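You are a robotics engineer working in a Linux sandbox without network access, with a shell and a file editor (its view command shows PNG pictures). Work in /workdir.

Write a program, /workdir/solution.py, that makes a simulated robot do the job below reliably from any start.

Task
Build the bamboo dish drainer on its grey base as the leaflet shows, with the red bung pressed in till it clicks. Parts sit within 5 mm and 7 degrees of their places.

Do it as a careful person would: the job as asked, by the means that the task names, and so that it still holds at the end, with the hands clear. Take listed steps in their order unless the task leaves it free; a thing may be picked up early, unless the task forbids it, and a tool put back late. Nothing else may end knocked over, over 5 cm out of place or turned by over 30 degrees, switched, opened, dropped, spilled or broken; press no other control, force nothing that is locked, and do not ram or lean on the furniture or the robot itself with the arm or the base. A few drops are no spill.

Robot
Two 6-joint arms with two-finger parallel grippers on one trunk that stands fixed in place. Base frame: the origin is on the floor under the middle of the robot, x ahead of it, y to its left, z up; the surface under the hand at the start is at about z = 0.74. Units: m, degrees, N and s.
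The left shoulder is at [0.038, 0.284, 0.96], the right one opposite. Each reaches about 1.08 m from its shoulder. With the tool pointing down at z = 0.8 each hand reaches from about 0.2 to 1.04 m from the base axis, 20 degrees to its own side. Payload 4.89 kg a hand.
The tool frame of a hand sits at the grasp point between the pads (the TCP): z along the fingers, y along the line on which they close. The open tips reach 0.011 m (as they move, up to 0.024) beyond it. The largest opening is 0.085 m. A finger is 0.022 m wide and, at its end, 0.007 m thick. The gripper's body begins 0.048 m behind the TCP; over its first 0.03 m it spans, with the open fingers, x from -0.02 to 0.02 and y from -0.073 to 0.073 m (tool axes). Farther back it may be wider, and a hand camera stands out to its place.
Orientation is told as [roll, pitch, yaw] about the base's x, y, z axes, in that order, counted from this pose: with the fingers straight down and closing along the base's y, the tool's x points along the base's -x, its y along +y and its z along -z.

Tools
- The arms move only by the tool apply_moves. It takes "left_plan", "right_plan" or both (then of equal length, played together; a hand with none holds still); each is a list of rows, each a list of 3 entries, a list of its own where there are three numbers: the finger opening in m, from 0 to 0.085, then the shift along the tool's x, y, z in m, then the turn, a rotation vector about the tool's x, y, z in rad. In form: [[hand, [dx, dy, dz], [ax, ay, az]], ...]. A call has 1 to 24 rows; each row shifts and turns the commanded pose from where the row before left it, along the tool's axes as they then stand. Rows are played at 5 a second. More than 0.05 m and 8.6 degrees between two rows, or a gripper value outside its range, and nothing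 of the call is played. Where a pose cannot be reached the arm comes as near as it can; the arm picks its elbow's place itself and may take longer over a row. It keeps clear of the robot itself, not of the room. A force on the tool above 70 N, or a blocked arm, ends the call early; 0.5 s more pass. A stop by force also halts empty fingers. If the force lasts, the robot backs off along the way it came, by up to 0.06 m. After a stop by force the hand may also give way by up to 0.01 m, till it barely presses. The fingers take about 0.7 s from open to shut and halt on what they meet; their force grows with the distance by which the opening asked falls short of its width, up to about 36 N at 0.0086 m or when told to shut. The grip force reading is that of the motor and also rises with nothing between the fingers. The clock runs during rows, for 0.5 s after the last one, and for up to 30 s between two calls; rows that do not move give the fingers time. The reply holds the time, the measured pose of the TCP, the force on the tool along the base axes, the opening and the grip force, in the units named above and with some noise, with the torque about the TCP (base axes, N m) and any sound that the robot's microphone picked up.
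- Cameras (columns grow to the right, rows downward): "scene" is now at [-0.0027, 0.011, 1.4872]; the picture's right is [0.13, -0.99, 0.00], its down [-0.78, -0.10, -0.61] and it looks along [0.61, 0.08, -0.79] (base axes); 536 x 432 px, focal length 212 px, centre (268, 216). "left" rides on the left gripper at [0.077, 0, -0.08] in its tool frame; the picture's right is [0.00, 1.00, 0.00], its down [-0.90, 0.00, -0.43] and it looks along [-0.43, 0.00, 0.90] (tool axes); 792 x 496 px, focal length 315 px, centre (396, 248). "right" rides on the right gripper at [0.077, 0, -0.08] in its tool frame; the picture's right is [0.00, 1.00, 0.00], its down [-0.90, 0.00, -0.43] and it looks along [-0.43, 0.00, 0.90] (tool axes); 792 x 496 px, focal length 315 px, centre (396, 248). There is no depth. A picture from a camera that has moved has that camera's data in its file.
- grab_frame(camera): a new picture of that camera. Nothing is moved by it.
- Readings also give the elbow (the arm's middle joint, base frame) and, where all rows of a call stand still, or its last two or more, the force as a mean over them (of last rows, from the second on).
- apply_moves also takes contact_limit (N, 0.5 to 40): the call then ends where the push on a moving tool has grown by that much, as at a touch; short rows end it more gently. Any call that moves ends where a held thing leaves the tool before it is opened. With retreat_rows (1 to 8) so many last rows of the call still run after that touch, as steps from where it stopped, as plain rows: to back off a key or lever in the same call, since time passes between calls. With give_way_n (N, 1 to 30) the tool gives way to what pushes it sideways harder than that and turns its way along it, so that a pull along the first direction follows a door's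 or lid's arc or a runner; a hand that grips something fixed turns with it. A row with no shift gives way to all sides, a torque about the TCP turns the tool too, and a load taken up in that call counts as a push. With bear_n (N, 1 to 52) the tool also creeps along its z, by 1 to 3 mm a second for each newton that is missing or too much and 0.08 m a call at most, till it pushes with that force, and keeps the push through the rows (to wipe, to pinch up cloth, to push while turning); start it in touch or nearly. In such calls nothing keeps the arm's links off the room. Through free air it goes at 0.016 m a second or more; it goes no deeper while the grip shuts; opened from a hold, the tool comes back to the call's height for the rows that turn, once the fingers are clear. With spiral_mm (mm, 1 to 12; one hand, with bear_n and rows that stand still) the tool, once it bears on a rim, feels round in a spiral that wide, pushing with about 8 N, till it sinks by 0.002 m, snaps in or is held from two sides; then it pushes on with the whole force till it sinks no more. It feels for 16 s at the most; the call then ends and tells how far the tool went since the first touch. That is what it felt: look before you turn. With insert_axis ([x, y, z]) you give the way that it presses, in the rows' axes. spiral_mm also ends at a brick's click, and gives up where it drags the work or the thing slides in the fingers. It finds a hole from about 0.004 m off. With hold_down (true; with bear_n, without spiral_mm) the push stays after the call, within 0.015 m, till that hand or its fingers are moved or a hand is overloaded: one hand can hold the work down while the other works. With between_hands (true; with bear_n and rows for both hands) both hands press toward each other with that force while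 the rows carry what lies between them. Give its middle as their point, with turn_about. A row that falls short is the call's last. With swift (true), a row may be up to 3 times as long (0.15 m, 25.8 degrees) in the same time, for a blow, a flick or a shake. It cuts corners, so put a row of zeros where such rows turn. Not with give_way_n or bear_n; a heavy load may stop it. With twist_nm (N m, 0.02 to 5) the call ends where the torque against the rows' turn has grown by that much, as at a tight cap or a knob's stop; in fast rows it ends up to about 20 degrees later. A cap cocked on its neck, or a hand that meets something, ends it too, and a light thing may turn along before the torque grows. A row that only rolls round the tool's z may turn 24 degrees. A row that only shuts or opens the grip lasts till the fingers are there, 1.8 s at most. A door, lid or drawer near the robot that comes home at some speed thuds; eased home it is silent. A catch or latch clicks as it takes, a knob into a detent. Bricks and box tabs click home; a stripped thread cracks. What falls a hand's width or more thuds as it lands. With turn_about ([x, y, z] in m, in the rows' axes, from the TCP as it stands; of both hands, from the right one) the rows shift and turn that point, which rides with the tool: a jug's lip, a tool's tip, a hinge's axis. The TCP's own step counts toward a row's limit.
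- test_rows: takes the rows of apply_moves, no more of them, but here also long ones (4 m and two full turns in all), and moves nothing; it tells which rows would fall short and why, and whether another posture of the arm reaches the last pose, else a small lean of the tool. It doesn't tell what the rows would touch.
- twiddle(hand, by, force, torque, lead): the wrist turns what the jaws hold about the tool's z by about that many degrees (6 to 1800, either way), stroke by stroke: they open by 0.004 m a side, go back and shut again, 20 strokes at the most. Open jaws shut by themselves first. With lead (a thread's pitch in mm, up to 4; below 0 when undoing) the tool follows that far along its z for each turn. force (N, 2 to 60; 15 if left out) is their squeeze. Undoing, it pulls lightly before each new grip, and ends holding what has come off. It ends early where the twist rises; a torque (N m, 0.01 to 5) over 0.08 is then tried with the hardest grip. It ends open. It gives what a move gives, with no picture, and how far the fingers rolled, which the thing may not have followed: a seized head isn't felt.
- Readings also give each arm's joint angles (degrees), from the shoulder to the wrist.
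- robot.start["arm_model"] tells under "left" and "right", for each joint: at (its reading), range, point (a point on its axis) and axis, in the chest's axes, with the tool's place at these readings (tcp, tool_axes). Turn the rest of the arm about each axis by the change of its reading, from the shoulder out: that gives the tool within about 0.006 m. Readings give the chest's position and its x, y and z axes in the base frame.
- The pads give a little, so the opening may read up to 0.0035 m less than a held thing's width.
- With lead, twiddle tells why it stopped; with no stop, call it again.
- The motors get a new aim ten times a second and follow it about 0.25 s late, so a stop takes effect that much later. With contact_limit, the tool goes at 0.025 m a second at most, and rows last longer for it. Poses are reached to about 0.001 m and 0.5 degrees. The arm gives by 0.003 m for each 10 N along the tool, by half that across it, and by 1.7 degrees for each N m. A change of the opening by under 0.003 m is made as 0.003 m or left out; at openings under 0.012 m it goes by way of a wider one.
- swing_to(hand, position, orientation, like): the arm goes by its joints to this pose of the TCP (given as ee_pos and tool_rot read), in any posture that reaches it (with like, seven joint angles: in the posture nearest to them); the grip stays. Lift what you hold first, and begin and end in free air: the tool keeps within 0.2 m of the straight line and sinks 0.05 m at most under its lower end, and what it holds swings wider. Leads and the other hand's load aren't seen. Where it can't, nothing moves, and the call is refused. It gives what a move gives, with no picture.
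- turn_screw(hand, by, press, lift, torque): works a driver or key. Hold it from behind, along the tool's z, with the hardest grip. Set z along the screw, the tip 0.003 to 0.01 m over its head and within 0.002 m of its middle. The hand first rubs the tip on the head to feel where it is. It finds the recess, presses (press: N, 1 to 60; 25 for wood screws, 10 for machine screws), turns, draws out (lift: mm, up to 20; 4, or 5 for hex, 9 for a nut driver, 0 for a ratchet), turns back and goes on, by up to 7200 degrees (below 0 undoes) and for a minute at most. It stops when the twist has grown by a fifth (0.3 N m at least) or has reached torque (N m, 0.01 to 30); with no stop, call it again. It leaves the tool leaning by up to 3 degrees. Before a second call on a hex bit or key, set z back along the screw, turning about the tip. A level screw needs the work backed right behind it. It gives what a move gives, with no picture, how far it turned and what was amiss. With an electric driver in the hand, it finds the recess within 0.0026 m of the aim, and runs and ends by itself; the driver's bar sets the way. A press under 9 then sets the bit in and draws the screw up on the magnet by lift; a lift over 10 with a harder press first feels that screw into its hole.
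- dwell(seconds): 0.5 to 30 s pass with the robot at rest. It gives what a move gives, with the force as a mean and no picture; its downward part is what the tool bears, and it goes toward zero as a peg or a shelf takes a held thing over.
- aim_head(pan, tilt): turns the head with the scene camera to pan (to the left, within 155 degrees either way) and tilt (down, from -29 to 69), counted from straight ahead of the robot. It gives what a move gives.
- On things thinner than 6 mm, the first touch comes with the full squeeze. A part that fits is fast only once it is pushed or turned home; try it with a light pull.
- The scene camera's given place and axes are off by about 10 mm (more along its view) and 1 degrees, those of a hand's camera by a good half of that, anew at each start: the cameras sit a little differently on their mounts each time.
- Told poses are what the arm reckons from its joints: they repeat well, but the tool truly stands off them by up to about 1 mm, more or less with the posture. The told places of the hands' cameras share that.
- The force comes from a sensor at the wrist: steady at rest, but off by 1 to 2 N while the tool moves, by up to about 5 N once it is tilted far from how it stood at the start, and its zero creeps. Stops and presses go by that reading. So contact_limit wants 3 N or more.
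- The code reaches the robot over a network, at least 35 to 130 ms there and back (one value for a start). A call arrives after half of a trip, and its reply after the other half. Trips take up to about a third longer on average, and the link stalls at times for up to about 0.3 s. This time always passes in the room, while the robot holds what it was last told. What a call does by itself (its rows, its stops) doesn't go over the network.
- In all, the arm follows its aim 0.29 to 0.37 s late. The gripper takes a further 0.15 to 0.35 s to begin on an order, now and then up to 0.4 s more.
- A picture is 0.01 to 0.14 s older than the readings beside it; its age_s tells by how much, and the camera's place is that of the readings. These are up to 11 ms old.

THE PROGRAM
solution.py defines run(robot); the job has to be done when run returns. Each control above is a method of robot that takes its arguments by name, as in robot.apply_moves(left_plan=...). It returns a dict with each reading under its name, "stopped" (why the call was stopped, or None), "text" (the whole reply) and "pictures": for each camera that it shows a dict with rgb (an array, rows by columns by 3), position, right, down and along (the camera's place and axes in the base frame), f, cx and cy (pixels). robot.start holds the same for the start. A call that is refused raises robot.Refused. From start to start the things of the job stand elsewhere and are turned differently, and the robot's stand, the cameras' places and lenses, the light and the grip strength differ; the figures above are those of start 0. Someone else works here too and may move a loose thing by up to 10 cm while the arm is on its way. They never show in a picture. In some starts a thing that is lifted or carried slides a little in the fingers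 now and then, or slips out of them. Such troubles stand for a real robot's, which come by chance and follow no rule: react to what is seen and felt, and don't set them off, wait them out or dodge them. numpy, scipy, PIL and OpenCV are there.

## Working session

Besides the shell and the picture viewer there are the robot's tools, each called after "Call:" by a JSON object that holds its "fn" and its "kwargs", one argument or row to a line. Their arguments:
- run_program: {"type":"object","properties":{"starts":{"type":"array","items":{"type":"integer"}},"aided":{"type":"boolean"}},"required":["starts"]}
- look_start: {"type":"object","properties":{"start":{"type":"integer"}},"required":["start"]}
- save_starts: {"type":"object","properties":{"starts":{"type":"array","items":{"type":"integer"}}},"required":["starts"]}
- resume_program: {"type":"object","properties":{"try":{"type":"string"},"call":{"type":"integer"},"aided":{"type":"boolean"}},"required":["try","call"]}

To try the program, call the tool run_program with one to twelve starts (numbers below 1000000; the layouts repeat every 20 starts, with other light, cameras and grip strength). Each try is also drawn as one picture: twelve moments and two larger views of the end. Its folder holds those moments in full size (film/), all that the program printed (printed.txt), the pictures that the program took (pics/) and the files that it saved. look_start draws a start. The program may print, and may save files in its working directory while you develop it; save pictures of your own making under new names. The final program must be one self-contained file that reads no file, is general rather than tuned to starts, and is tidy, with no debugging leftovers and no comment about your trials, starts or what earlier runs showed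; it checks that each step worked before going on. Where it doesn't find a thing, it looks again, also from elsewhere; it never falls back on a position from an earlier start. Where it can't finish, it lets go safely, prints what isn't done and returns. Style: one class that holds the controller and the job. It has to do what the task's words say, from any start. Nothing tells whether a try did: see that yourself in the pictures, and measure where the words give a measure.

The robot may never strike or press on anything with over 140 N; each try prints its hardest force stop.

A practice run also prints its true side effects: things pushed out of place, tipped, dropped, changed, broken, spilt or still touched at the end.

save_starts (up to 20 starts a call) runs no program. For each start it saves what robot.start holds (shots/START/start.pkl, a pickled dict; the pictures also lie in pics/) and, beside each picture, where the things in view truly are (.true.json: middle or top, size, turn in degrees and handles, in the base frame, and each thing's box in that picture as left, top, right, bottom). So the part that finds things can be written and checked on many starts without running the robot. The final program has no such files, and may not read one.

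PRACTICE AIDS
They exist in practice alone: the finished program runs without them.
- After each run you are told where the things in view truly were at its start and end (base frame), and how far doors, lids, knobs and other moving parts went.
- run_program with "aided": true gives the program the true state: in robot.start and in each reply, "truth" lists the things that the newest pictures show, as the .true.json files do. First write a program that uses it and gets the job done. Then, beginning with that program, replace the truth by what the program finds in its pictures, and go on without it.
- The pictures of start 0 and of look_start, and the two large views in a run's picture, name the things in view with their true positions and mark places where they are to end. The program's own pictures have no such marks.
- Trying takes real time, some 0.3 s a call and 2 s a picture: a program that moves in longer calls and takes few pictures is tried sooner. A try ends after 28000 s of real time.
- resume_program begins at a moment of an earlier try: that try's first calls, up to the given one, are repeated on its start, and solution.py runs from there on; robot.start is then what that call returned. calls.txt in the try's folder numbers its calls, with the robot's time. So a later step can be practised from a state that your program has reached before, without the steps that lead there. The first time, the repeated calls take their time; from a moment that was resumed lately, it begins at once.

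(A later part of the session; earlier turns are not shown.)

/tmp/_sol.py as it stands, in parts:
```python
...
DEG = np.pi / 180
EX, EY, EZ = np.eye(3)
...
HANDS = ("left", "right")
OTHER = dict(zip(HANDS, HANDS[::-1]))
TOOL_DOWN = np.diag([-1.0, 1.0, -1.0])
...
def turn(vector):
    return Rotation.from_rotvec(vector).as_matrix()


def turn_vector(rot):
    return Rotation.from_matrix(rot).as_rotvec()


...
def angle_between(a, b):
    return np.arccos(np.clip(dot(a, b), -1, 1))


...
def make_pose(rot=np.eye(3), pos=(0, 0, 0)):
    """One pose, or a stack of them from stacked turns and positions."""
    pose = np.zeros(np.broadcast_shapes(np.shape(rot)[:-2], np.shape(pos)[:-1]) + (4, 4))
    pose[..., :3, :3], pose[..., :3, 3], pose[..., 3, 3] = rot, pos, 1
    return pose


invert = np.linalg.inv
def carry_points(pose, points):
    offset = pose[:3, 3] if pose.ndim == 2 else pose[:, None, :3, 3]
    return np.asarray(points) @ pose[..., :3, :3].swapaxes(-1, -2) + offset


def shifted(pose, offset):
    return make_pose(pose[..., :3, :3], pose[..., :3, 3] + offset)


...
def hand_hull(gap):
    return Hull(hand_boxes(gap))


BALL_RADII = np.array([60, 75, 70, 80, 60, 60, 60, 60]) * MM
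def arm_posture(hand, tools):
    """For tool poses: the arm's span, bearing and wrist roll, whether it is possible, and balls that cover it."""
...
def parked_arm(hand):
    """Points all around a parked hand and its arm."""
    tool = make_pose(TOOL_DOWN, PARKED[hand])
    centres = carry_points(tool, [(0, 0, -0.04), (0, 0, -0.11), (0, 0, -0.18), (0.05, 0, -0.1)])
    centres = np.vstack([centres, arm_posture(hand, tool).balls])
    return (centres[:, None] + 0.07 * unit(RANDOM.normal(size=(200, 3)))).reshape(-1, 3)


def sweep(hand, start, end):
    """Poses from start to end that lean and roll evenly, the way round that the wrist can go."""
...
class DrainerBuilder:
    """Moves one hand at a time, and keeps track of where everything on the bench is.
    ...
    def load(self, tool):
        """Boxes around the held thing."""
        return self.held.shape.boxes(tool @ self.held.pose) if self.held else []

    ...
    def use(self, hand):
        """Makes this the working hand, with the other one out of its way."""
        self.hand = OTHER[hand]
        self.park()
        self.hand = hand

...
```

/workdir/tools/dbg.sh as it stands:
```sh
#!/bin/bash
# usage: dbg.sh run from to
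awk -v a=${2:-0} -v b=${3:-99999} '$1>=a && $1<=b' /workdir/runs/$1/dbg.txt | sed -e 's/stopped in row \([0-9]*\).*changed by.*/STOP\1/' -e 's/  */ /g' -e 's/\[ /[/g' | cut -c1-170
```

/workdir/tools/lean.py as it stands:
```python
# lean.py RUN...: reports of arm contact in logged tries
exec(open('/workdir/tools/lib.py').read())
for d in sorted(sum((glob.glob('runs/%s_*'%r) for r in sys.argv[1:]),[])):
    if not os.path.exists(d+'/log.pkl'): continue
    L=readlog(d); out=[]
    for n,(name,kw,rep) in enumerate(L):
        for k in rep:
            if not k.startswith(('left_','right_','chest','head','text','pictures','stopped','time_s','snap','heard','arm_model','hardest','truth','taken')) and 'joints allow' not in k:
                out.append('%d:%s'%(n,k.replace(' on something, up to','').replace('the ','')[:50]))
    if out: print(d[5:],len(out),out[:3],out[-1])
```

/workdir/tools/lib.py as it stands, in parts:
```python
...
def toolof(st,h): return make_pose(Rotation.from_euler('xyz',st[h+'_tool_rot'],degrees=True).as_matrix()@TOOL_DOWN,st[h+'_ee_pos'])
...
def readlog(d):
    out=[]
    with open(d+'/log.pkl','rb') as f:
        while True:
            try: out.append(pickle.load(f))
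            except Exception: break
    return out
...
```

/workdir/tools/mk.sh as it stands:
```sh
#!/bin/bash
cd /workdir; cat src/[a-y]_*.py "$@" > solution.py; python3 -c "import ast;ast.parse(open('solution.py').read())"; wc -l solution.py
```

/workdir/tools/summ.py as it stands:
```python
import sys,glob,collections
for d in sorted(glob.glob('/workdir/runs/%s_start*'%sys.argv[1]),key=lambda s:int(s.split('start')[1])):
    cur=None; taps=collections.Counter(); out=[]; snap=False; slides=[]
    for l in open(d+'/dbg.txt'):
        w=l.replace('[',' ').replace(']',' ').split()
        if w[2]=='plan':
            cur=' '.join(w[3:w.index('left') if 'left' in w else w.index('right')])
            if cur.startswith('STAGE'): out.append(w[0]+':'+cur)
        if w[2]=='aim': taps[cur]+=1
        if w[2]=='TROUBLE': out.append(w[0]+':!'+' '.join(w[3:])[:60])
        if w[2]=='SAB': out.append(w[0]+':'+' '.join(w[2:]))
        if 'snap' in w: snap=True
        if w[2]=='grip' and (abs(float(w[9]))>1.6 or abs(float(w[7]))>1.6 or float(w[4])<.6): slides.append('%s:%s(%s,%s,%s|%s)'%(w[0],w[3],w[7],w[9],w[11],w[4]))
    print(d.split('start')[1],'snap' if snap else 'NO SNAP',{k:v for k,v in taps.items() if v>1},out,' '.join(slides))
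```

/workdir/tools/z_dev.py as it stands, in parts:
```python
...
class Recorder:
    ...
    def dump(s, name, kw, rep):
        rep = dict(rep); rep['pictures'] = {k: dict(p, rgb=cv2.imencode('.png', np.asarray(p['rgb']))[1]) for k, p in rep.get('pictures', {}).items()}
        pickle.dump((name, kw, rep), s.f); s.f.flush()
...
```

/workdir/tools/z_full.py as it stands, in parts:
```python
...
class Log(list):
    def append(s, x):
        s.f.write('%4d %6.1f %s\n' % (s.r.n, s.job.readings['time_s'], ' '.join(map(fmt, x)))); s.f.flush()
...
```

```bash
cd /workdir; tools/dbg.sh 025_start409 0 40; cat tools/calls.py; python3 tools/calls.py 025_start409 8 26 | cut -c1-330; echo; tools/dbg.sh 025_start400 0 45
```

```text
 9 16.5 seek [92, 66, 65, 92, 92, 65]
 9 16.5 cal right [529.51 8.11 740.57][0. 0. 1.] 0.96 0.92 0.82
 16 33.8 seek [97, 69, 97, 70, 69, 97]
 16 33.8 cal left [529.67 8.39 739.65][0. -0. 1.] 0.94 0.95 0.94
 17 39.1 err [37.15 -87.89 -18.96 -1.88 5.29 11.33]
 17 39.1 TROUBLE the arm has fallen short of its aim
 18 41.2 TROUBLE no bung is to be found
 25 53.0 mat 0.71 748 [499.35 343.15 740.56][0. 0. 1.]
 25 53.0 rail 0.99 1389 [499.87 369.41 760.94][0. -0. 1.]
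 25 53.0 rail 0.98 1319 [499.82 421.4 760.95][0. -0.01 1. ]
 25 53.0 foot 0.97 848 [480.08 265.34 759.61][-0. 0. 1.]
 25 53.0 foot 0.97 608 [479.97 317.32 759.78][-0. 0.01 1. ]
 26 83.2 err [10.53 -45.24 -11.8 -7.28 12.71 36.58]
 26 83.2 TROUBLE the arm has fallen short of its aim
 27 85.4 TROUBLE no bung is to be found
 31 92.9 err [7.55 28.15 0.52 -0.17 0.64 -34.77]
 31 92.9 TROUBLE the arm has fallen short of its aim
 32 95.0 TROUBLE no bung is to be found
 34 98.4 err [30.79 -17.55 68.01 0.41 0.55 9.25]
 34 98.4 TROUBLE the arm has fallen short of its aim
 35 100.5 TROUBLE no bung is to be found
 37 104.1 err [24.41 -18.77 98.3 0.09 0.55 10.91]
 37 104.1 TROUBLE the arm has fallen short of its aim
 38 106.2 TROUBLE no bung is to be found
 40 110.4 err [6.01 -4.58 30.76 0.24 -0.1 1.75]
 40 110.4 TROUBLE the arm has fallen short of its aim
import sys
exec(open('/workdir/tools/lib.py').read())
L=readlog('/workdir/runs/'+sys.argv[1])
for n in range(int(sys.argv[2]),min(int(sys.argv[3])+1,len(L))):
    name,kw,rep=L[n]
    if name=='grab_frame': print(n,'pic',kw['camera'],list(rep['pictures'].values())[0].get('age_s')); continue
    h='left' if 'left_plan' in kw else 'right'
    rows=kw.get(h+'_plan',[])
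    print(n,rep['time_s'],h[0],len(rows),'o%.0f'%(rows[0][0]*1000) if rows else name,{k:v for k,v in kw.items() if 'plan' not in k} or '',np.array(rep[h+'_ee_pos'])*1000,rep[h+'_tool_rot'],rep[h+'_force'],rep[h+'_wrist_torque'],'g%.1f'%(rep[h+'_finger_gap']*1000),rep[h+'_grip_force'],(rep['stopped'] or '')[:18],{k:v for k,v in rep.items() if 'sound' in k or 'hear' in k} or '')
8 16.5 r 13 o25  [548.1 -10.7 940.4] [0.2, -5.4, 98.8] [0.2, 0.2, -0.3] [-0.02, 0.02, -0.01] g25.2 0.1  
9 pic right 0.048
10 22.7 r 17 o25  [ 358.8 -400.1 1099.4] [-0.1, 0.0, -0.2] [0.2, 0.5, -0.3] [-0.08, 0.02, 0.01] g25.2 0.1  
11 26.7 l 16 o85  [531.6  22.8 939.6] [0.0, -5.3, -99.1] [0.5, 0.5, -0.7] [-0.09, 0.08, 0.01] g85.2 0.1  
12 pic left 0.048
13 30.2 l 13 o50  [515.9  15.2 939.4] [0.0, -5.0, -28.8] [0.6, 0.0, -0.3] [0.02, 0.09, 0.03] g50.4 0.2  
14 pic left 0.048
15 33.8 l 13 o25  [518.2  -2.5 939.3] [0.0, -5.2, 41.3] [0.1, 0.5, 0.8] [-0.07, 0.05, 0.01] g25.2 0.0  
16 pic left 0.025
17 39.1 l 16 o85  [ 351.4  393.8 1028.5] [-3.8, -20.6, -13.2] [1.1, 0.3, -0.8] [0.02, 0.06, 0.0] g85.2 0.1  
18 41.2 l 7 o85  [ 351.8  396.5 1078.2] [-3.8, -20.5, -13.2] [0.4, 0.1, -0.9] [-0.01, 0.0, 0.01] g85.2 0.1  
19 43.4 l 7 o85  [ 352.2  400.  1128.4] [-3.8, -20.5, -13.1] [0.6, 0.4, -1.1] [-0.04, -0.01, -0.01] g85.2 0.1  
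20 46.0 l 9 o85  [ 322.9  436.4 1012.4] [0.2, -5.1, -47.8] [0.9, 0.5, -0.4] [-0.07, 0.1, 0.01] g85.2 0.0  
21 pic left 0.051
22 49.5 l 13 o85  [ 302.2  382.3 1012.3] [0.1, -5.0, 22.4] [0.6, 0.3, 0.1] [-0.03, 0.11, 0.01] g85.2 0.1  
23 pic left 0.041
24 53.0 l 13 o85  [ 345.4  343.1 1011.9] [0.0, -5.2, 92.4] [0.5, 0.1, -0.1] [-0.03, 0.07, 0.0] g85.2 0.1  
25 pic left 0.042
26 83.2 l 22 o85  [ 324.7  436.4 1035.7] [-8.9, -13.3, 13.7] [0.6, 0.5, -0.6] [-0.05, 0.02, 0.01] g85.2 0.1  

 9 16.6 seek [91, 68, 68, 91, 91, 68]
 9 16.6 cal right [630.93 107.57 740.4 ][-0. 0. 1.] 0.91 0.92 0.91
 16 33.4 seek [93, 67, 67, 93, 94, 68]
 16 33.4 cal left [630.25 107.86 740.36][0. 0. 1.] 0.94 0.94 0.94
 22 46.6 mat 0.82 758 [600.8 441.85 740.4 ][-0. -0. 1.]
 22 46.6 rail 0.97 1451 [602. 520.85 759.56][-0. -0.01 1. ]
 22 46.6 rail 0.99 1328 [601.81 468.82 759.7 ][-0. -0.01 1. ]
 22 46.6 foot 0.99 803 [581.53 416.56 758.4 ][-0. 0. 1.]
 22 46.6 foot 0.98 631 [581.31 364.36 758.21][-0. 0.01 1. ]
 29 86.9 review base 0.82 0.76 2727 [1.3 -1.98 -0. -0. 0. -0.02]
 29 86.9 rack 0.83 2099 [600.33 -228.4 740.39][-0. 0. 1.]
 29 86.9 post 0.98 313 [706.78 -153.41 822.49][-0. 0. 1.]
 29 86.9 post 0.95 313 [705.73 -303.71 823.01][0. 0.01 1. ]
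 29 86.9 peg 1.00 253 [610.42 -153.22 799.48][-0. 0. 1.]
 29 86.9 peg 1.00 253 [609.88 -253.42 800.26][0. 0. 1.]
 29 86.9 peg 1.00 254 [609.8 -303.41 799.86][-0. 0.01 1. ]
 29 86.9 peg 1.00 253 [610.18 -203.3 800.41][-0. 0. 1.]
 29 86.9 peg 0.99 245 [657.75 -303.72 799.01][0. 0.01 1. ]
 29 86.9 peg 1.00 252 [706.27 -203.56 799.58][-0.01 -0. 1. ]
 29 86.9 peg 0.99 252 [658.28 -203.42 801.04][-0.01 0. 1. ]
 29 86.9 peg 0.99 241 [657.93 -253.64 799.65][-0. 0. 1.]
 29 86.9 peg 1.00 249 [658.75 -153.31 798.69][-0.01 0. 1. ]
 29 86.9 peg 1.00 225 [705.99 -253.79 798.62][-0. 0.01 1. ]
 29 86.9 cup 0.80 656 [526.83 -249.85 794.84][-0. 0. 1.]
 29 86.9 bung 0.80 552 [433.28 -321.84 752.32][-0.92 -0.03 -0.39]
 29 86.9 plan STAGE bung left c13.7 w14 open [28, 28] at [433.28 -321.84 752.32] | lean 8 roll -121 | lean 28 roll -8
 32 110.9 err [-0.79 18.51 7.93 -0.84 0.36 5.08]
 32 110.9 TROUBLE the arm has fallen short of its aim
 33 111.8 err [-0.32 -0.7 -43.7 0. 0. 0. ]
 42 131.1 review rack 0.84 0.79 1481 [0.62 -0.37 -0. -0. 0. 0.03]
 42 131.1 review cup 0.70 0.54 692 [0.25 -0.3 -0.44 -0.31 0.33 0. ]
 42 131.1 review bung 0.79 0.74 529 [0.42 -0.44 0. 0.29 0.41 -0.49]
 42 131.1 plan STAGE bung left c14.6 w14 open [28, 28] at [433.7 -322.28 752.33] | lean 7 roll -122 | lean 40 roll -25
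 45 145.7 err [-1.82 18.73 8.69 -0.62 0.08 4.93]
 45 145.7 TROUBLE the arm has fallen short of its aim
```

```bash
cd /workdir && python3 tools/summ.py 025 | cut -c1-400; python3 tools/lean.py 025 | head -20
```

```text
400 snap {} ['29:STAGE bung', '32:!the arm has fallen short of its aim', '42:STAGE bung', '45:!the arm has fallen short of its aim', '55:STAGE bung', '119:!the rail is no longer where it was'] 62:bung(-2.64,2.61,-0.28|0.73) 74:bung(-0.41,1.89,-0.21|0.50)
401 snap {} ['29:STAGE bung', '48:STAGE bung', '87:!the foot is no longer where it was'] 55:bung(-1.65,2.73,-6.97|0.72)
402 snap {} ['60:!the foot has left the fingers'] 
403 snap {'bung': 2} ['31:!the bung is no longer where it was'] 75:foot(-0.2,4.93,0.13|0.98)
404 snap {} [] 87:rail(-0.98,5.45,-0.61|0.98)
405 snap {} [] 62:foot(-0.28,2.55,-0.27|0.90)
406 snap {} ["155:!the near peg 1 doesn't sit in its place"] 
407 snap {} ['29:STAGE bung', '46:STAGE bung'] 
409 NO SNAP {} ['17:!the arm has fallen short of its aim', '18:!no bung is to be found', '26:!the arm has fallen short of its aim', '27:!no bung is to be found', '31:!the arm has fallen short of its aim', '32:!no bung is to be found', '34:!the arm has fallen short of its aim', '35:!no bung is to be found', '37:!the arm has fallen short of its aim', '38:!no bung is to be found', '40:!the arm has fa
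412 snap {} ['29:STAGE bung'] 
416 snap {'bung': 2} [] 
417 snap {'near peg 2': 2} ['55:STAGE foot', '66:STAGE foot'] 258:cup(0.9,-1.73,0.12|0.68)
025_start400 4 ['32:left hand out of reach, approached as far as arm c', '33:left hand out of reach, approached as far as arm c', '45:left hand out of reach, approached as far as arm c'] 46:left hand out of reach, approached as far as arm c
025_start409 19 ['17:left hand out of reach, approached as far as arm c', '26:left hand out of reach, approached as far as arm c', '31:left hand out of reach, approached as far as arm c'] 74:left hand out of reach, approached as far as arm c
```

```bash
cd /workdir && cat > /tmp/t.py <<'E'
exec(open('/workdir/tools/lib.py').read())
for d,ns in (('025_start409',(17,26,31,34,37)),('025_start400',(32,33,45,46))):
    L=readlog('runs/'+d)
    for n in ns:
        name,kw,rep=L[n]; m=n-1
        while L[m][0]=='grab_frame': m-=1
        t=toolof(L[m][2],'left'); print(d,n,[k for k in rep if 'reach' in k], rep['left_joint angles'], rep['left_elbow'])
        if n in (17,32,45,33,37):
            for r in kw['left_plan']:
                t=t@make_pose(turn(np.array(r[2])),np.array(r[1])); p=arm_posture('left',t)
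                print('   ',t[:3,3]*1000,'span %.3f roll %.0f lean %.0f'%(p.span,p.roll/DEG,angle_between(t[:3,2],-EZ)/DEG),p.possible, 'wristr %.3f'%np.hypot(*(p.balls[0][:2]-(0.06,0.42))))
print(L[32][2]['text'])
E
python3 /tmp/t.py; grep -n "def arm_posture" -A22 finals/* 2>/dev/null | head -5; ls finals
```

```text
025_start409 17 ['left hand out of reach, approached as far as the arm can'] [-41.6, -50.1, 0.0, 139.2, 98.2, 71.0, -53.9] [-0.179, 0.1979, 1.2331]
    [503.54  32.03 947.01] span 0.515 roll 66 lean 6 True wristr 0.580
    [488.88  66.55 954.72] span 0.479 roll 59 lean 7 True wristr 0.539
    [474.22 101.08 962.43] span 0.445 roll 51 lean 8 True wristr 0.498
    [459.56 135.6  970.15] span 0.412 roll 43 lean 9 True wristr 0.458
    [444.91 170.13 977.86] span 0.381 roll 34 lean 11 True wristr 0.418
    [430.25 204.65 985.57] span 0.353 roll 24 lean 12 True wristr 0.380
    [415.59 239.18 993.28] span 0.329 roll 14 lean 14 True wristr 0.343
    [ 400.93  273.7  1000.99] span 0.308 roll 2 lean 15 True wristr 0.308
    [ 386.27  308.23 1008.7 ] span 0.293 roll -11 lean 17 True wristr 0.275
    [ 371.61  342.75 1016.41] span 0.284 roll -27 lean 18 True wristr 0.245
    [ 356.95  377.28 1024.13] span 0.283 roll -45 lean 20 True wristr 0.221
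    [ 342.29  411.81 1031.84] span 0.291 roll -64 lean 22 True wristr 0.203
    [ 327.64  446.33 1039.55] span 0.304 roll -85 lean 23 True wristr 0.193
    [ 312.98  480.86 1047.26] span 0.320 roll -104 lean 25 True wristr 0.193
    [ 312.98  480.86 1047.26] span 0.320 roll -104 lean 25 True wristr 0.193
    [ 312.98  480.86 1047.26] span 0.320 roll -104 lean 25 True wristr 0.193
025_start409 26 ['left hand out of reach, approached as far as the arm can'] [-51.6, -51.7, 0.0, 136.4, 89.8, 74.9, -38.2] [-0.1421, 0.1541, 1.2239]
025_start409 31 ['left hand out of reach, approached as far as the arm can'] [-48.3, -51.3, 0.0, 137.8, 88.9, 86.4, -55.2] [-0.1549, 0.1669, 1.2261]
025_start409 34 ['left hand out of reach, approached as far as the arm can'] [-54.1, -52.4, 0.0, 127.8, 77.5, 86.2, -64.8] [-0.1319, 0.1429, 1.219]
025_start409 37 ['left hand out of reach, approached as far as the arm can'] [-63.2, -53.1, 0.0, 122.8, 70.2, 85.7, -81.9] [-0.0869, 0.114, 1.215]
    [ 262.96  460.89 1146.43] span 0.427 roll -73 lean 4 True wristr 0.190
    [ 254.92  467.28 1112.87] span 0.394 roll -81 lean 4 True wristr 0.184
    [ 246.89  473.66 1079.3 ] span 0.361 roll -90 lean 5 True wristr 0.179
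    [ 238.85  480.05 1045.74] span 0.329 roll -99 lean 5 True wristr 0.175
    [ 230.81  486.44 1012.17] span 0.296 roll -108 lean 5 True wristr 0.171
    [ 230.81  486.44 1012.17] span 0.296 roll -108 lean 5 True wristr 0.171
    [ 230.81  486.44 1012.17] span 0.296 roll -108 lean 5 True wristr 0.171
025_start400 32 ['left hand out of reach, approached as far as the arm can'] [56.3, 51.6, 0.0, 65.5, 121.1, 96.3, -116.6] [0.239, 0.1391, 1.224]
    [ 414.26 -322.93  803.62] span 0.706 roll -121 lean 8 True wristr 0.812
    [ 414.26 -322.93  803.62] span 0.706 roll -121 lean 8 True wristr 0.812
    [ 414.26 -322.93  803.62] span 0.706 roll -121 lean 8 True wristr 0.812
025_start400 33 ['left hand out of reach, approached as far as the arm can'] [56.3, 51.2, 0.0, 65.4, 120.6, 96.3, -116.6] [0.238, 0.141, 1.2259]
    [ 412.99 -304.26  822.2 ] span 0.689 roll -117 lean 7 True wristr 0.793
    [ 412.98 -304.12  832.2 ] span 0.690 roll -117 lean 7 True wristr 0.793
    [ 412.98 -303.98  842.2 ] span 0.691 roll -117 lean 7 True wristr 0.793
    [ 412.97 -303.85  852.2 ] span 0.693 roll -117 lean 7 True wristr 0.793
    [ 412.96 -303.71  862.2 ] span 0.695 roll -117 lean 7 True wristr 0.793
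    [ 412.96 -303.71  862.2 ] span 0.695 roll -117 lean 7 True wristr 0.793
    [ 412.96 -303.71  862.2 ] span 0.695 roll -117 lean 7 True wristr 0.793
025_start400 45 ['left hand out of reach, approached as far as the arm can'] [56.4, 51.6, 0.0, 65.3, 120.8, 96.2, -117.3] [0.239, 0.1389, 1.224]
    [ 413.66 -323.52  803.77] span 0.706 roll -122 lean 8 True wristr 0.813
    [ 413.66 -323.52  803.77] span 0.706 roll -122 lean 8 True wristr 0.813
    [ 413.66 -323.52  803.77] span 0.706 roll -122 lean 8 True wristr 0.813
025_start400 46 ['left hand out of reach, approached as far as the arm can'] [56.4, 51.1, 0.0, 65.1, 120.1, 96.2, -117.3] [0.237, 0.1409, 1.227]
time_s: 110.9
left_ee_pos: [0.413, -0.3044, 0.8122]
left_tool_rot: [0.8, 7.4, -172.6]
left_force: [0.1, -0.2, 0.3]
left_wrist_torque: [0.02, 0.02, 0.0]
left_finger_gap: 0.0273
left_grip_force: 0.0
left_joint angles: [56.3, 51.6, 0.0, 65.5, 121.1, 96.3, -116.6]
left_elbow: [0.239, 0.1391, 1.224]
left hand out of reach, approached as far as the arm can: row 1 (row 1: the arm would meet the other arm; short by 0.02 m and 5.0 degrees)
right_ee_pos: [0.3602, -0.3996, 1.1006]
right_tool_rot: [0.2, 0.1, -0.2]
right_force: [0.7, 0.3, -0.2]
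right_wrist_torque: [-0.03, 0.1, 0.01]
right_finger_gap: 0.0853
right_grip_force: 0.1
right_joint angles: [-22.7, -31.5, 0.0, 118.5, 86.9, 89.9, -22.4]
right_elbow: [-0.1419, -0.3278, 1.323]
left joints allow a turn about the tool's z of: [50.0, -290.0]
chest position: [-0.0002, 0.0001, 0.96]
chest axes: [[1.0, 0.0, 0.0], [0.0, 1.0, 0.0], [0.0, 0.0, 1.0]]
head pan, tilt: [7.0, 52.1]
458:def arm_posture(hand, tools):
459-    """For tool poses: the arm's span, bearing and wrist roll, whether it is possible, and balls that cover it."""
460-    side = 1 if hand == "left" else -1
461-    shoulder = np.array([0.06, 0.42 * side, 0.96])
462-    x, z = tools[..., :3, 0], tools[..., :3, 2]
26_1235.py
```

```bash
cd /workdir && cat > /tmp/t.py <<'E'
exec(open('/workdir/tools/lib.py').read())
L=readlog('runs/025_start409')
for n,(name,kw,rep) in enumerate(L):
    for k in rep:
        if 'out of reach' in k: print(n,rep[k][-150:],rep['left_joint angles'],rep['left_elbow'],rep['left_ee_pos'])
print(L[0][2]['arm_model']['left'])
E
python3 /tmp/t.py | cut -c1-1500 | (head -9; tail -1); grep -l "out of reach" runs/*/calls.txt | head; python3 tools/calls.py 019_start209 15 22 | cut -c1-200
```

```text
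17 row 12 (row 12: the arm would meet the robot's body; short by 0.021 m and 3.0 degrees) [-41.6, -50.1, 0.0, 139.2, 98.2, 71.0, -53.9] [-0.179, 0.1979, 1.2331] [0.3514, 0.3938, 1.0285]
26 row 14 (row 14: the arm would meet the robot's body; short by 0.004 m and 3.0 degrees) [-51.6, -51.7, 0.0, 136.4, 89.8, 74.9, -38.2] [-0.1421, 0.1541, 1.2239] [0.3247, 0.4364, 1.0357]
31 row 7 (row 7: the arm would meet the robot's body; short by 0.005 m and 6.0 degrees) [-48.3, -51.3, 0.0, 137.8, 88.9, 86.4, -55.2] [-0.1549, 0.1669, 1.2261] [0.2842, 0.4478, 1.0127]
34 row 2 (row 2: the arm would meet the robot's body; short by 0.038 m and 4.0 degrees) [-54.1, -52.4, 0.0, 127.8, 77.5, 86.2, -64.8] [-0.1319, 0.1429, 1.219] [0.2704, 0.4546, 1.0802]
37 row 3 (row 3: the arm would meet the robot's body; short by 0.032 m and 3.0 degrees) [-63.2, -53.1, 0.0, 122.8, 70.2, 85.7, -81.9] [-0.0869, 0.114, 1.215] [0.2549, 0.4673, 1.1105]
40 row 6 (row 6: the arm would meet the robot's body; short by 0.031 m and 2.0 degrees) [-84.4, -61.7, 0.0, 133.0, 69.7, 85.4, -113.1] [0.0299, 0.0469, 1.1619] [0.2214, 0.4948, 1.043]
43 row 4 (row 4: the arm would meet the robot's body; short by 0.025 m and 5.0 degrees) [-114.0, -70.8, 0.0, 128.8, 55.2, 85.9, -124.2] [0.23, 0.056, 1.1] [0.1902, 0.4989, 1.0617]
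46 row 2 (row 2: the arm can't take that pose from this posture; short by 0.02 m and 6.0 degrees) [-119.1, -65.0, 0.0, 115.5, 47.8, 86.6, -123.3] [0.254, 0.0871, 1.139] [0.1871, 0.4972, 1.1431]
49 row 1 (row 1: the arm can't take that pose from this posture; short by 0.023 m and 4.0 degrees) [-120.9, -56.9, 0.0, 100.0, 40.4, 86.5, -122.8] [0.249, 0.1181, 1.1918] [0.1876, 0.4967, 1.2323]
 [0.0005, -0.0002, 1.0]], 'slides': [False, False, False, False, False, False, False], 'tcp': [0.6424, 0.0747, 0.0543], 'tool_axes': [[-1.0, -0.0005, 0.0005], [-0.0005, 1.0, 0.0002], [-0.0005, 0.0002, -1.0]]}
15 35.8 l 13 o25  [518.4  -1.6 938.5] [0.0, -5.2, 41.2] [0.3, -0.2, 0.3] [0.02, 0.06, 0.01] g25.2 0.1  
16 pic left 0.045
17 42.7 l 17 o85  [ 452.6  447.5 1092.8] [0.0, -5.2, -56.1] [0.3, -0.6, 0.7] [0.09, 0.05, 0.01] g84.8 0.1  
18 pic left 0.03
19 46.3 l 13 o85  [ 421.2  373.  1092.7] [0.2, -5.1, 13.7] [0.6, 0.1, 0.3] [-0.02, 0.11, 0.0] g84.8 0.3  
20 pic left 0.053
21 49.9 l 13 o85  [ 478.6  319.  1092.9] [0.0, -5.4, 84.1] [0.0, 0.1, 0.1] [-0.04, 0.03, 0.01] g84.8 0.0  
22 pic left 0.039
```

```bash
cd /workdir && cat > tools/z_reach.py <<'E'


import pickle
def run(robot):
    job = DrainerBuilder(robot)
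    for hand in HANDS: job.use(hand)
    rng = np.random.default_rng(1); out = []
    for hand in HANDS:
        side = 1 if hand == 'left' else -1
        start = job.tool(hand); n = 0
        while n < 700:
            near = n % 2 == 0
            pos = np.array([rng.uniform(.2, .5), side * rng.uniform(.1, .68), rng.uniform(.76, 1.2)]) if near else np.array([rng.uniform(.25, .7), side * rng.uniform(-.45, .15), rng.uniform(.76, 1.15)])
            lean = abs(rng.normal()) * 28 * DEG; a = rng.uniform(0, 7)
            if lean > 68 * DEG: continue
            tool = make_pose(turn(lean * np.array([np.cos(a), np.sin(a), 0])) @ turn(rng.uniform(0, 7) * EZ) @ TOOL_DOWN, pos)
            p = arm_posture(hand, tool)
            if not p.possible: continue
            via = shifted(make_pose(tool[:3, :3], (0.55, 0.2 * side, pos[2])), 0)
            path = [start, *sweep(hand, start, via)[::4][1:], via, *sweep(hand, via, tool)[1:]]
            if len(path) > 25 or not arm_posture(hand, np.array(path)).possible.all(): continue
            steps = [invert(b) @ c for b, c in zip(path, path[1:])]
            rows = [[0.085, s[:3, 3].tolist(), turn_vector(s[:3, :3]).tolist()] for s in steps]
            rep = robot.test_rows(**{hand + '_plan': rows}); n += 1
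            out.append((hand, np.array(path), {k: v for k, v in rep.items() if k != 'pictures'}))
            if n < 3: print(rep)
    pickle.dump(out, open('reach.pkl', 'wb'))
E
tools/mk.sh tools/z_reach.py
```

```text
1780 solution.py
```

Call:
{"fn": "run_program", "kwargs": {
  "starts": [409]
}}

```text
start 409: the program ran to its end; ended at 208 s after 1402 calls; force stops 0; side effects: none; picture: runs/026_start409/film.png
truly, at the start (base frame, m): notched drainer foot middle [0.48, 0.317, 0.76], turned -90.0 degrees; drilled drainer rail middle [0.5, 0.421, 0.761], turned 0.0 degrees; notched drainer foot middle [0.48, 0.265, 0.76], turned -90.0 degrees; drilled drainer rail middle [0.5, 0.369, 0.761], turned 0.0 degrees; plate peg middle [0.607, -0.306, 0.799], turned -85.0 degrees; plate peg middle [0.612, -0.356, 0.799], turned -85.0 degrees; plate peg middle [0.555, -0.261, 0.799], turned -85.0 degrees; plate peg middle [0.559, -0.31, 0.799], turned -85.0 degrees; plate peg middle [0.564, -0.36, 0.799], turned -85.0 degrees; tall glass post middle [0.603, -0.257, 0.823], turned -85.0 degrees; plate peg middle [0.568, -0.41, 0.799], turned -85.0 degrees; plate peg middle [0.507, -0.265, 0.799], turned -85.0 degrees; plate peg middle [0.512, -0.314, 0.799], turned -85.0 degrees; plate peg middle [0.516, -0.364, 0.799], turned -85.0 degrees; plate peg middle [0.52, -0.414, 0.799], turned -85.0 degrees; tall glass post middle [0.616, -0.406, 0.823], turned -85.0 degrees
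truly, at the end (base frame, m): notched drainer foot middle [0.48, 0.317, 0.76], turned -90.0 degrees; drilled drainer rail middle [0.5, 0.421, 0.761], turned 0.0 degrees; notched drainer foot middle [0.48, 0.265, 0.76], turned -90.0 degrees; drilled drainer rail middle [0.5, 0.369, 0.761], turned 0.0 degrees; plate peg middle [0.607, -0.306, 0.799], turned -85.0 degrees; plate peg middle [0.612, -0.356, 0.799], turned -85.0 degrees; plate peg middle [0.555, -0.261, 0.799], turned -85.0 degrees; plate peg middle [0.559, -0.31, 0.799], turned -85.0 degrees; plate peg middle [0.564, -0.36, 0.799], turned -85.0 degrees; tall glass post middle [0.603, -0.257, 0.823], turned -85.0 degrees; plate peg middle [0.568, -0.41, 0.799], turned -85.0 degrees; plate peg middle [0.507, -0.265, 0.799], turned -85.0 degrees; plate peg middle [0.512, -0.314, 0.799], turned -85.0 degrees; plate peg middle [0.516, -0.364, 0.799], turned -85.0 degrees; plate peg middle [0.52, -0.414, 0.799], turned -85.0 degrees; tall glass post middle [0.616, -0.406, 0.823], turned -85.0 degrees
{'stopped': None, 'text': 'every row is in reach', 'every row is in reach': '', 'pictures': {}}
{'stopped': None, 'text': 'every row is in reach', 'every row is in reach': '', 'pictures': {}}
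{'stopped': None, 'text': 'every row is in reach', 'every row is in reach': '', 'pictures': {}}
{'stopped': None, 'text': 'every row is in reach', 'every row is in reach': '', 'pictures': {}}
```

```bash
cd /workdir && cat > /tmp/t.py <<'E'
exec(open('/workdir/tools/lib.py').read())
import re
R=pickle.load(open('runs/026_start409/reach.pkl','rb'))
bad=[r for r in R if r[2]['text']!='every row is in reach']
print(len(R),len(bad)); 
for r in bad[:3]: print(r[2]['text'][:500])
print(collections.Counter(re.sub(r'[\d.]+','#',re.search(r'row \d+: ([^;]*)',r[2]['text']).group(1)) for r in bad))
E
python3 /tmp/t.py
```

```text
1400 89
left hand would fall short: row 12 (row 12: the arm would meet the robot's body; short by 0.011 m and 0.0 degrees; no clear posture reaches the last pose from here; it does with the tool turned by [-12.0, 9.0, 0.0] degrees about the base axes)
left hand would fall short: row 23 (row 23: the arm would meet the other arm; short by 0.013 m and 0.0 degrees; no clear posture reaches the last pose from here; it does with the tool turned by [14.0, 5.0, 2.0] degrees about the base axes)
left hand would fall short: row 12 (row 12: the arm would meet the robot's body; short by 0.033 m and 0.0 degrees; no clear posture reaches the last pose from here; it does with the tool turned by [-1.0, 7.0, -13.0] degrees about the base axes)
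Counter({'the arm would meet the other arm': 62, "the arm would meet the robot's body": 27})
```

```bash
cd /workdir && cat > /tmp/t.py <<'E'
exec(open('/workdir/tools/lib.py').read())
import re
R=pickle.load(open('runs/026_start409/reach.pkl','rb'))
ok=[];bad=[]
for h,path,rep in R:
    m=re.search(r'row (\d+): ([^;]*); short by ([\d.]+)',rep['text'])
    k=int(m.group(1)) if m else len(path)
    ok+=[(h,p) for p in path[max(1,k-4):k]]
    if m: bad.append((h,path[k],'body' in m.group(2),float(m.group(3))))
def feats(h,t):
    s=1 if h=='left' else -1
    p=arm_posture(h,t); pts=parked_arm(OTHER[h])
    hull=hand_hull(0.085); local=carry_points(invert(t),pts)
    beyond=abs((local-hull.poses[:,None,:3,3])@hull.poses[:,:3,:3])-hull.halves[:,None]
    hr=np.sqrt(np.square(np.maximum(beyond,0)).sum(2).min())
    ar=(np.linalg.norm(pts-p.balls[:,None],axis=2)-BALL_RADII[:,None]).min()
    return np.r_[p.span,np.hypot(*(p.balls[0][:2]-(0.06,0.42*s))),-s*p.bearing/DEG,p.balls[-1]*(1,s,1),hr,ar,t[:3,3]*(1,s,1),angle_between(t[:3,2],-EZ)/DEG,p.balls[0]*(1,s,1)]
np.set_printoptions(precision=3)
print('span wristr bearing elbow hr ar pos lean wrist')
for h,t,body,sh in bad:
    if body: print(h[0],sh,feats(h,t))
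O=np.array([feats(h,t) for h,t,body,sh in bad if not body]); print('other: min(hr,ar)',np.sort(O[:,6:8].min(1))[::-1][:20])
K=np.array([feats(h,t) for h,t in ok]); pickle.dump((K,np.array([feats(h,t) for h,t,body,sh in bad if body])),open('/tmp/K.pkl','wb'))
print('ok: ',np.histogram(K[:,6:8].min(1),[-1,0,.006,.01,.02,.03,.04,.05,1])[0])
print('ok elbow y',np.sort(K[:,4])[:20]); print(np.sort(K[:,1])[:20])
E
python3 /tmp/t.py
```

```text
span wristr bearing elbow hr ar pos lean wrist
l 0.011 [  0.356   0.171 -39.907  -0.215   0.185   1.183   0.611   0.409   0.21    0.349   1.061   9.509   0.227   0.385   1.3  ]
l 0.033 [  0.229   0.182 -31.38   -0.222   0.242   1.224   0.484   0.456   0.211   0.159   0.991  61.004   0.235   0.37    1.108]
l 0.036 [  0.379   0.152 -54.763  -0.153   0.111   1.159   0.543   0.341   0.313   0.294   1.131  37.767   0.211   0.402   1.323]
l 0.008 [  0.435   0.163 -67.994  -0.067   0.095   1.203   0.687   0.319   0.247   0.44    1.153   7.665   0.219   0.456   1.393]
l 0.018 [  0.386   0.164 -45.675  -0.188   0.161   1.188   0.659   0.381   0.271   0.46    1.152  19.982   0.222   0.394   1.38 ]
l 0.017 [  0.317   0.197 -70.77   -0.049   0.095   1.211   0.722   0.32    0.334   0.457   1.051  28.153   0.234   0.512   1.265]
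l 0.024 [  0.243   0.188 -47.596  -0.178   0.152   1.189   0.67    0.373   0.301   0.446   0.986  13.51    0.248   0.427   1.221]
l 0.004 [  0.249   0.205 -63.214  -0.079   0.134   1.242   0.634   0.347   0.342   0.336   0.988  50.475   0.249   0.498   1.142]
l 0.022 [  0.328   0.191 -47.537  -0.171   0.161   1.205   0.665   0.377   0.245   0.432   1.043   1.503   0.251   0.43    1.286]
l 0.033 [  0.303   0.188 -55.511  -0.133   0.132   1.206   0.696   0.347   0.394   0.462   1.113  38.154   0.245   0.452   1.304]
l 0.037 [ 0.514  0.629 42.467  0.259  0.233  1.285  0.308  0.224  0.558  0.057  0.841 56.506  0.423 -0.093  0.975]
l 0.018 [ 0.486  0.508 27.516  0.093  0.398  1.383  0.43   0.351  0.475  0.286  1.075 62.807  0.433  0.075  1.186]
l 0.004 [  0.426   0.16  -37.332  -0.219   0.202   1.195   0.526   0.423   0.293   0.278   1.182  29.941   0.211   0.366   1.392]
l 0.015 [  0.409   0.167 -43.953  -0.191   0.172   1.197   0.591   0.391   0.294   0.349   1.149  19.659   0.224   0.392   1.378]
l 0.025 [  0.205   0.19  -52.599  -0.152   0.133   1.191   0.693   0.353   0.289   0.409   0.924  13.126   0.248   0.445   1.16 ]
r 0.004 [ 0.417  0.52  32.614  0.185  0.335  1.357  0.319  0.245  0.55   0.2    0.972 62.469  0.411  0.036  1.084]
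r 0.012 [  0.281   0.289 -46.806  -0.06    0.286   1.345   0.614   0.547   0.274   0.381   0.929  37.362   0.333   0.515   1.121]
r 0.022 [ 0.4    0.507 35.924  0.272  0.261  1.292  0.337  0.268  0.542  0.163  0.854 62.533  0.378  0.024  0.965]
r 0.006 [ 0.21   0.212 -3.21  -0.258  0.397  1.241  0.48   0.5    0.21   0.237  0.915 14.863  0.232  0.295  1.149]
r 0.035 [  0.343   0.183 -64.872  -0.086   0.099   1.197   0.668   0.376   0.28    0.471   1.07   10.835   0.234   0.476   1.308]
r 0.02 [  0.435   0.132 -63.824  -0.11    0.067   1.124   0.555   0.37    0.268   0.371   1.179  21.712   0.179   0.362   1.404]
r 0.028 [  0.266   0.116 -54.285  -0.193   0.081   0.996   0.565   0.445   0.263   0.369   1.026  26.947   0.154   0.352   1.242]
r 0.017 [  0.397   0.141 -49.312  -0.184   0.129   1.151   0.593   0.416   0.244   0.463   1.184  27.111   0.19    0.366   1.399]
r 0.038 [  0.273   0.179 -53.17   -0.157   0.123   1.173   0.656   0.402   0.24    0.477   1.008   9.993   0.238   0.435   1.246]
r 0.01 [  0.307   0.198 -41.338  -0.194   0.191   1.212   0.605   0.46    0.258   0.44    1.029   5.639   0.258   0.416   1.27 ]
r 0.018 [  0.243   0.178 -43.295  -0.206   0.162   1.168   0.607   0.444   0.316   0.401   0.997  19.039   0.237   0.403   1.226]
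r 0.037 [  0.226   0.169 -52.42   -0.171   0.111   1.137   0.607   0.403   0.281   0.395   0.956  13.684   0.229   0.42    1.191]
other: min(hr,ar) [ 0.152  0.128  0.071  0.053  0.022  0.009 -0.012 -0.016 -0.016 -0.017 -0.018 -0.018 -0.019 -0.02  -0.02  -0.025 -0.025 -0.026 -0.026 -0.027]
ok:  [  87   47   25   37   52   46   54 5252]
ok elbow y [0.085 0.093 0.097 0.1   0.102 0.102 0.102 0.103 0.104 0.104 0.11  0.111 0.111 0.111 0.112 0.112 0.113 0.115 0.115 0.117]
[0.138 0.153 0.158 0.163 0.165 0.167 0.169 0.173 0.176 0.176 0.187 0.188 0.189 0.19  0.19  0.191 0.192 0.192 0.193 0.195]
```

```bash
cd /workdir && cat tools/lean.py; for r in 019 020 014 013; do python3 tools/lean.py $r | cut -c1-250 | head; done; tools/dbg.sh 025_start406 146 168
```

```text
# lean.py RUN...: reports of arm contact in logged tries
exec(open('/workdir/tools/lib.py').read())
for d in sorted(sum((glob.glob('runs/%s_*'%r) for r in sys.argv[1:]),[])):
    if not os.path.exists(d+'/log.pkl'): continue
    L=readlog(d); out=[]
    for n,(name,kw,rep) in enumerate(L):
        for k in rep:
            if not k.startswith(('left_','right_','chest','head','text','pictures','stopped','time_s','snap','heard','arm_model','hardest','truth','taken')) and 'joints allow' not in k:
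                out.append('%d:%s'%(n,k.replace(' on something, up to','').replace('the ','')[:50]))
    if out: print(d[5:],len(out),out[:3],out[-1])
020_start317 6 ['125:left forearm leant 31 N', '126:left forearm leant 32 N', '127:left forearm leant 5 N'] 158:left forearm leant 29 N
020_start318 18 ['101:left forearm leant 24 N', '102:left forearm leant 25 N', '119:right forearm leant 20 N'] 195:right forearm leant 15 N
014_start100 2 ['31:left hand out of reach, approached as far as arm c', '32:left hand out of reach, approached as far as arm c'] 32:left hand out of reach, approached as far as arm c
014_start105 3 ['147:left forearm leant 17 N', '148:left forearm leant 39 N', '149:left forearm leant 39 N'] 149:left forearm leant 39 N
014_start107 181 ['44:right forearm leant 6 N', '46:right forearm leant 61 N', '46:stops so far'] 290:stops so far
013_start32 2 ['113:left forearm leant 66 N', '114:left forearm leant 67 N'] 114:left forearm leant 67 N
 146 331.7 review peg 0.97 0.76 85 [0.25 0.54 0.06 -0.23 0.25 0. ]
 151 342.0 grip peg 0.69 0.66 67 [0.02 -0.01 0.05 0.01 0.05 -0. ]
 151 342.0 review rail 0.99 0.96 433 [-0.01 0.8 0.27 -0.18 -0.04 0.03]
 151 342.0 aim [0. 0. 0.]
 152 346.6 press 7 [0.24 0.67 -0.22 -0.03 -0.11 0.01] [0.2, 0.9, 2.0] STOP15
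 155 349.7 review peg 0.53 0.32 83 [-0.08 0.13 0.05 -0.04 -0.24 0. ]
 155 349.7 TROUBLE the near peg 1 doesn't sit in its place
 163 366.5 review base 0.90 0.86 2093 [-0. 0.2 -0. 0. 0. -0.08]
 163 366.5 review mat 0.81 0.68 648 [-0.47 -0.46 -0. -0. 0. 0.13]
 163 366.5 review foot 0.95 0.92 443 [-0.56 0.54 -0.55 0.07 -0.06 0.17]
 163 366.5 review rail 0.96 0.82 723 [-0.51 -0.29 -0.62 -0.07 -0.08 -0.07]
 163 366.5 review rail 0.92 0.87 1321 [-0.08 -0.32 -0.68 0.07 0. 0.01]
 163 366.5 review peg 0.89 0.77 247 [0.22 0.36 -0.09 0.12 0.32 -0. ]
 163 366.5 review peg 0.92 0.72 247 [0.2 0.21 -0.2 0.07 0.04 -0. ]
 163 366.5 review peg 0.93 0.70 227 [0.25 -0.12 -0.2 0.13 -0.01 0. ]
 163 366.5 review peg 0.94 0.72 224 [0.06 -0.23 -0.07 -0.26 -0.04 -0. ]
 163 366.5 review peg 0.93 0.78 187 [0.28 -0.16 -0.16 -0.04 -0.14 0. ]
 163 366.5 seated near peg 1 0.80 0.75 249
 163 366.5 plan near peg 2 right c1.0 w12 open [26, 26] at [753.86 -290.99 798.49] | lean 0 roll -3 | lean 0 roll 30
 166 374.7 review peg 0.99 0.95 85 [0.1 0.49 0.09 -0.12 0.57 0. ]
```

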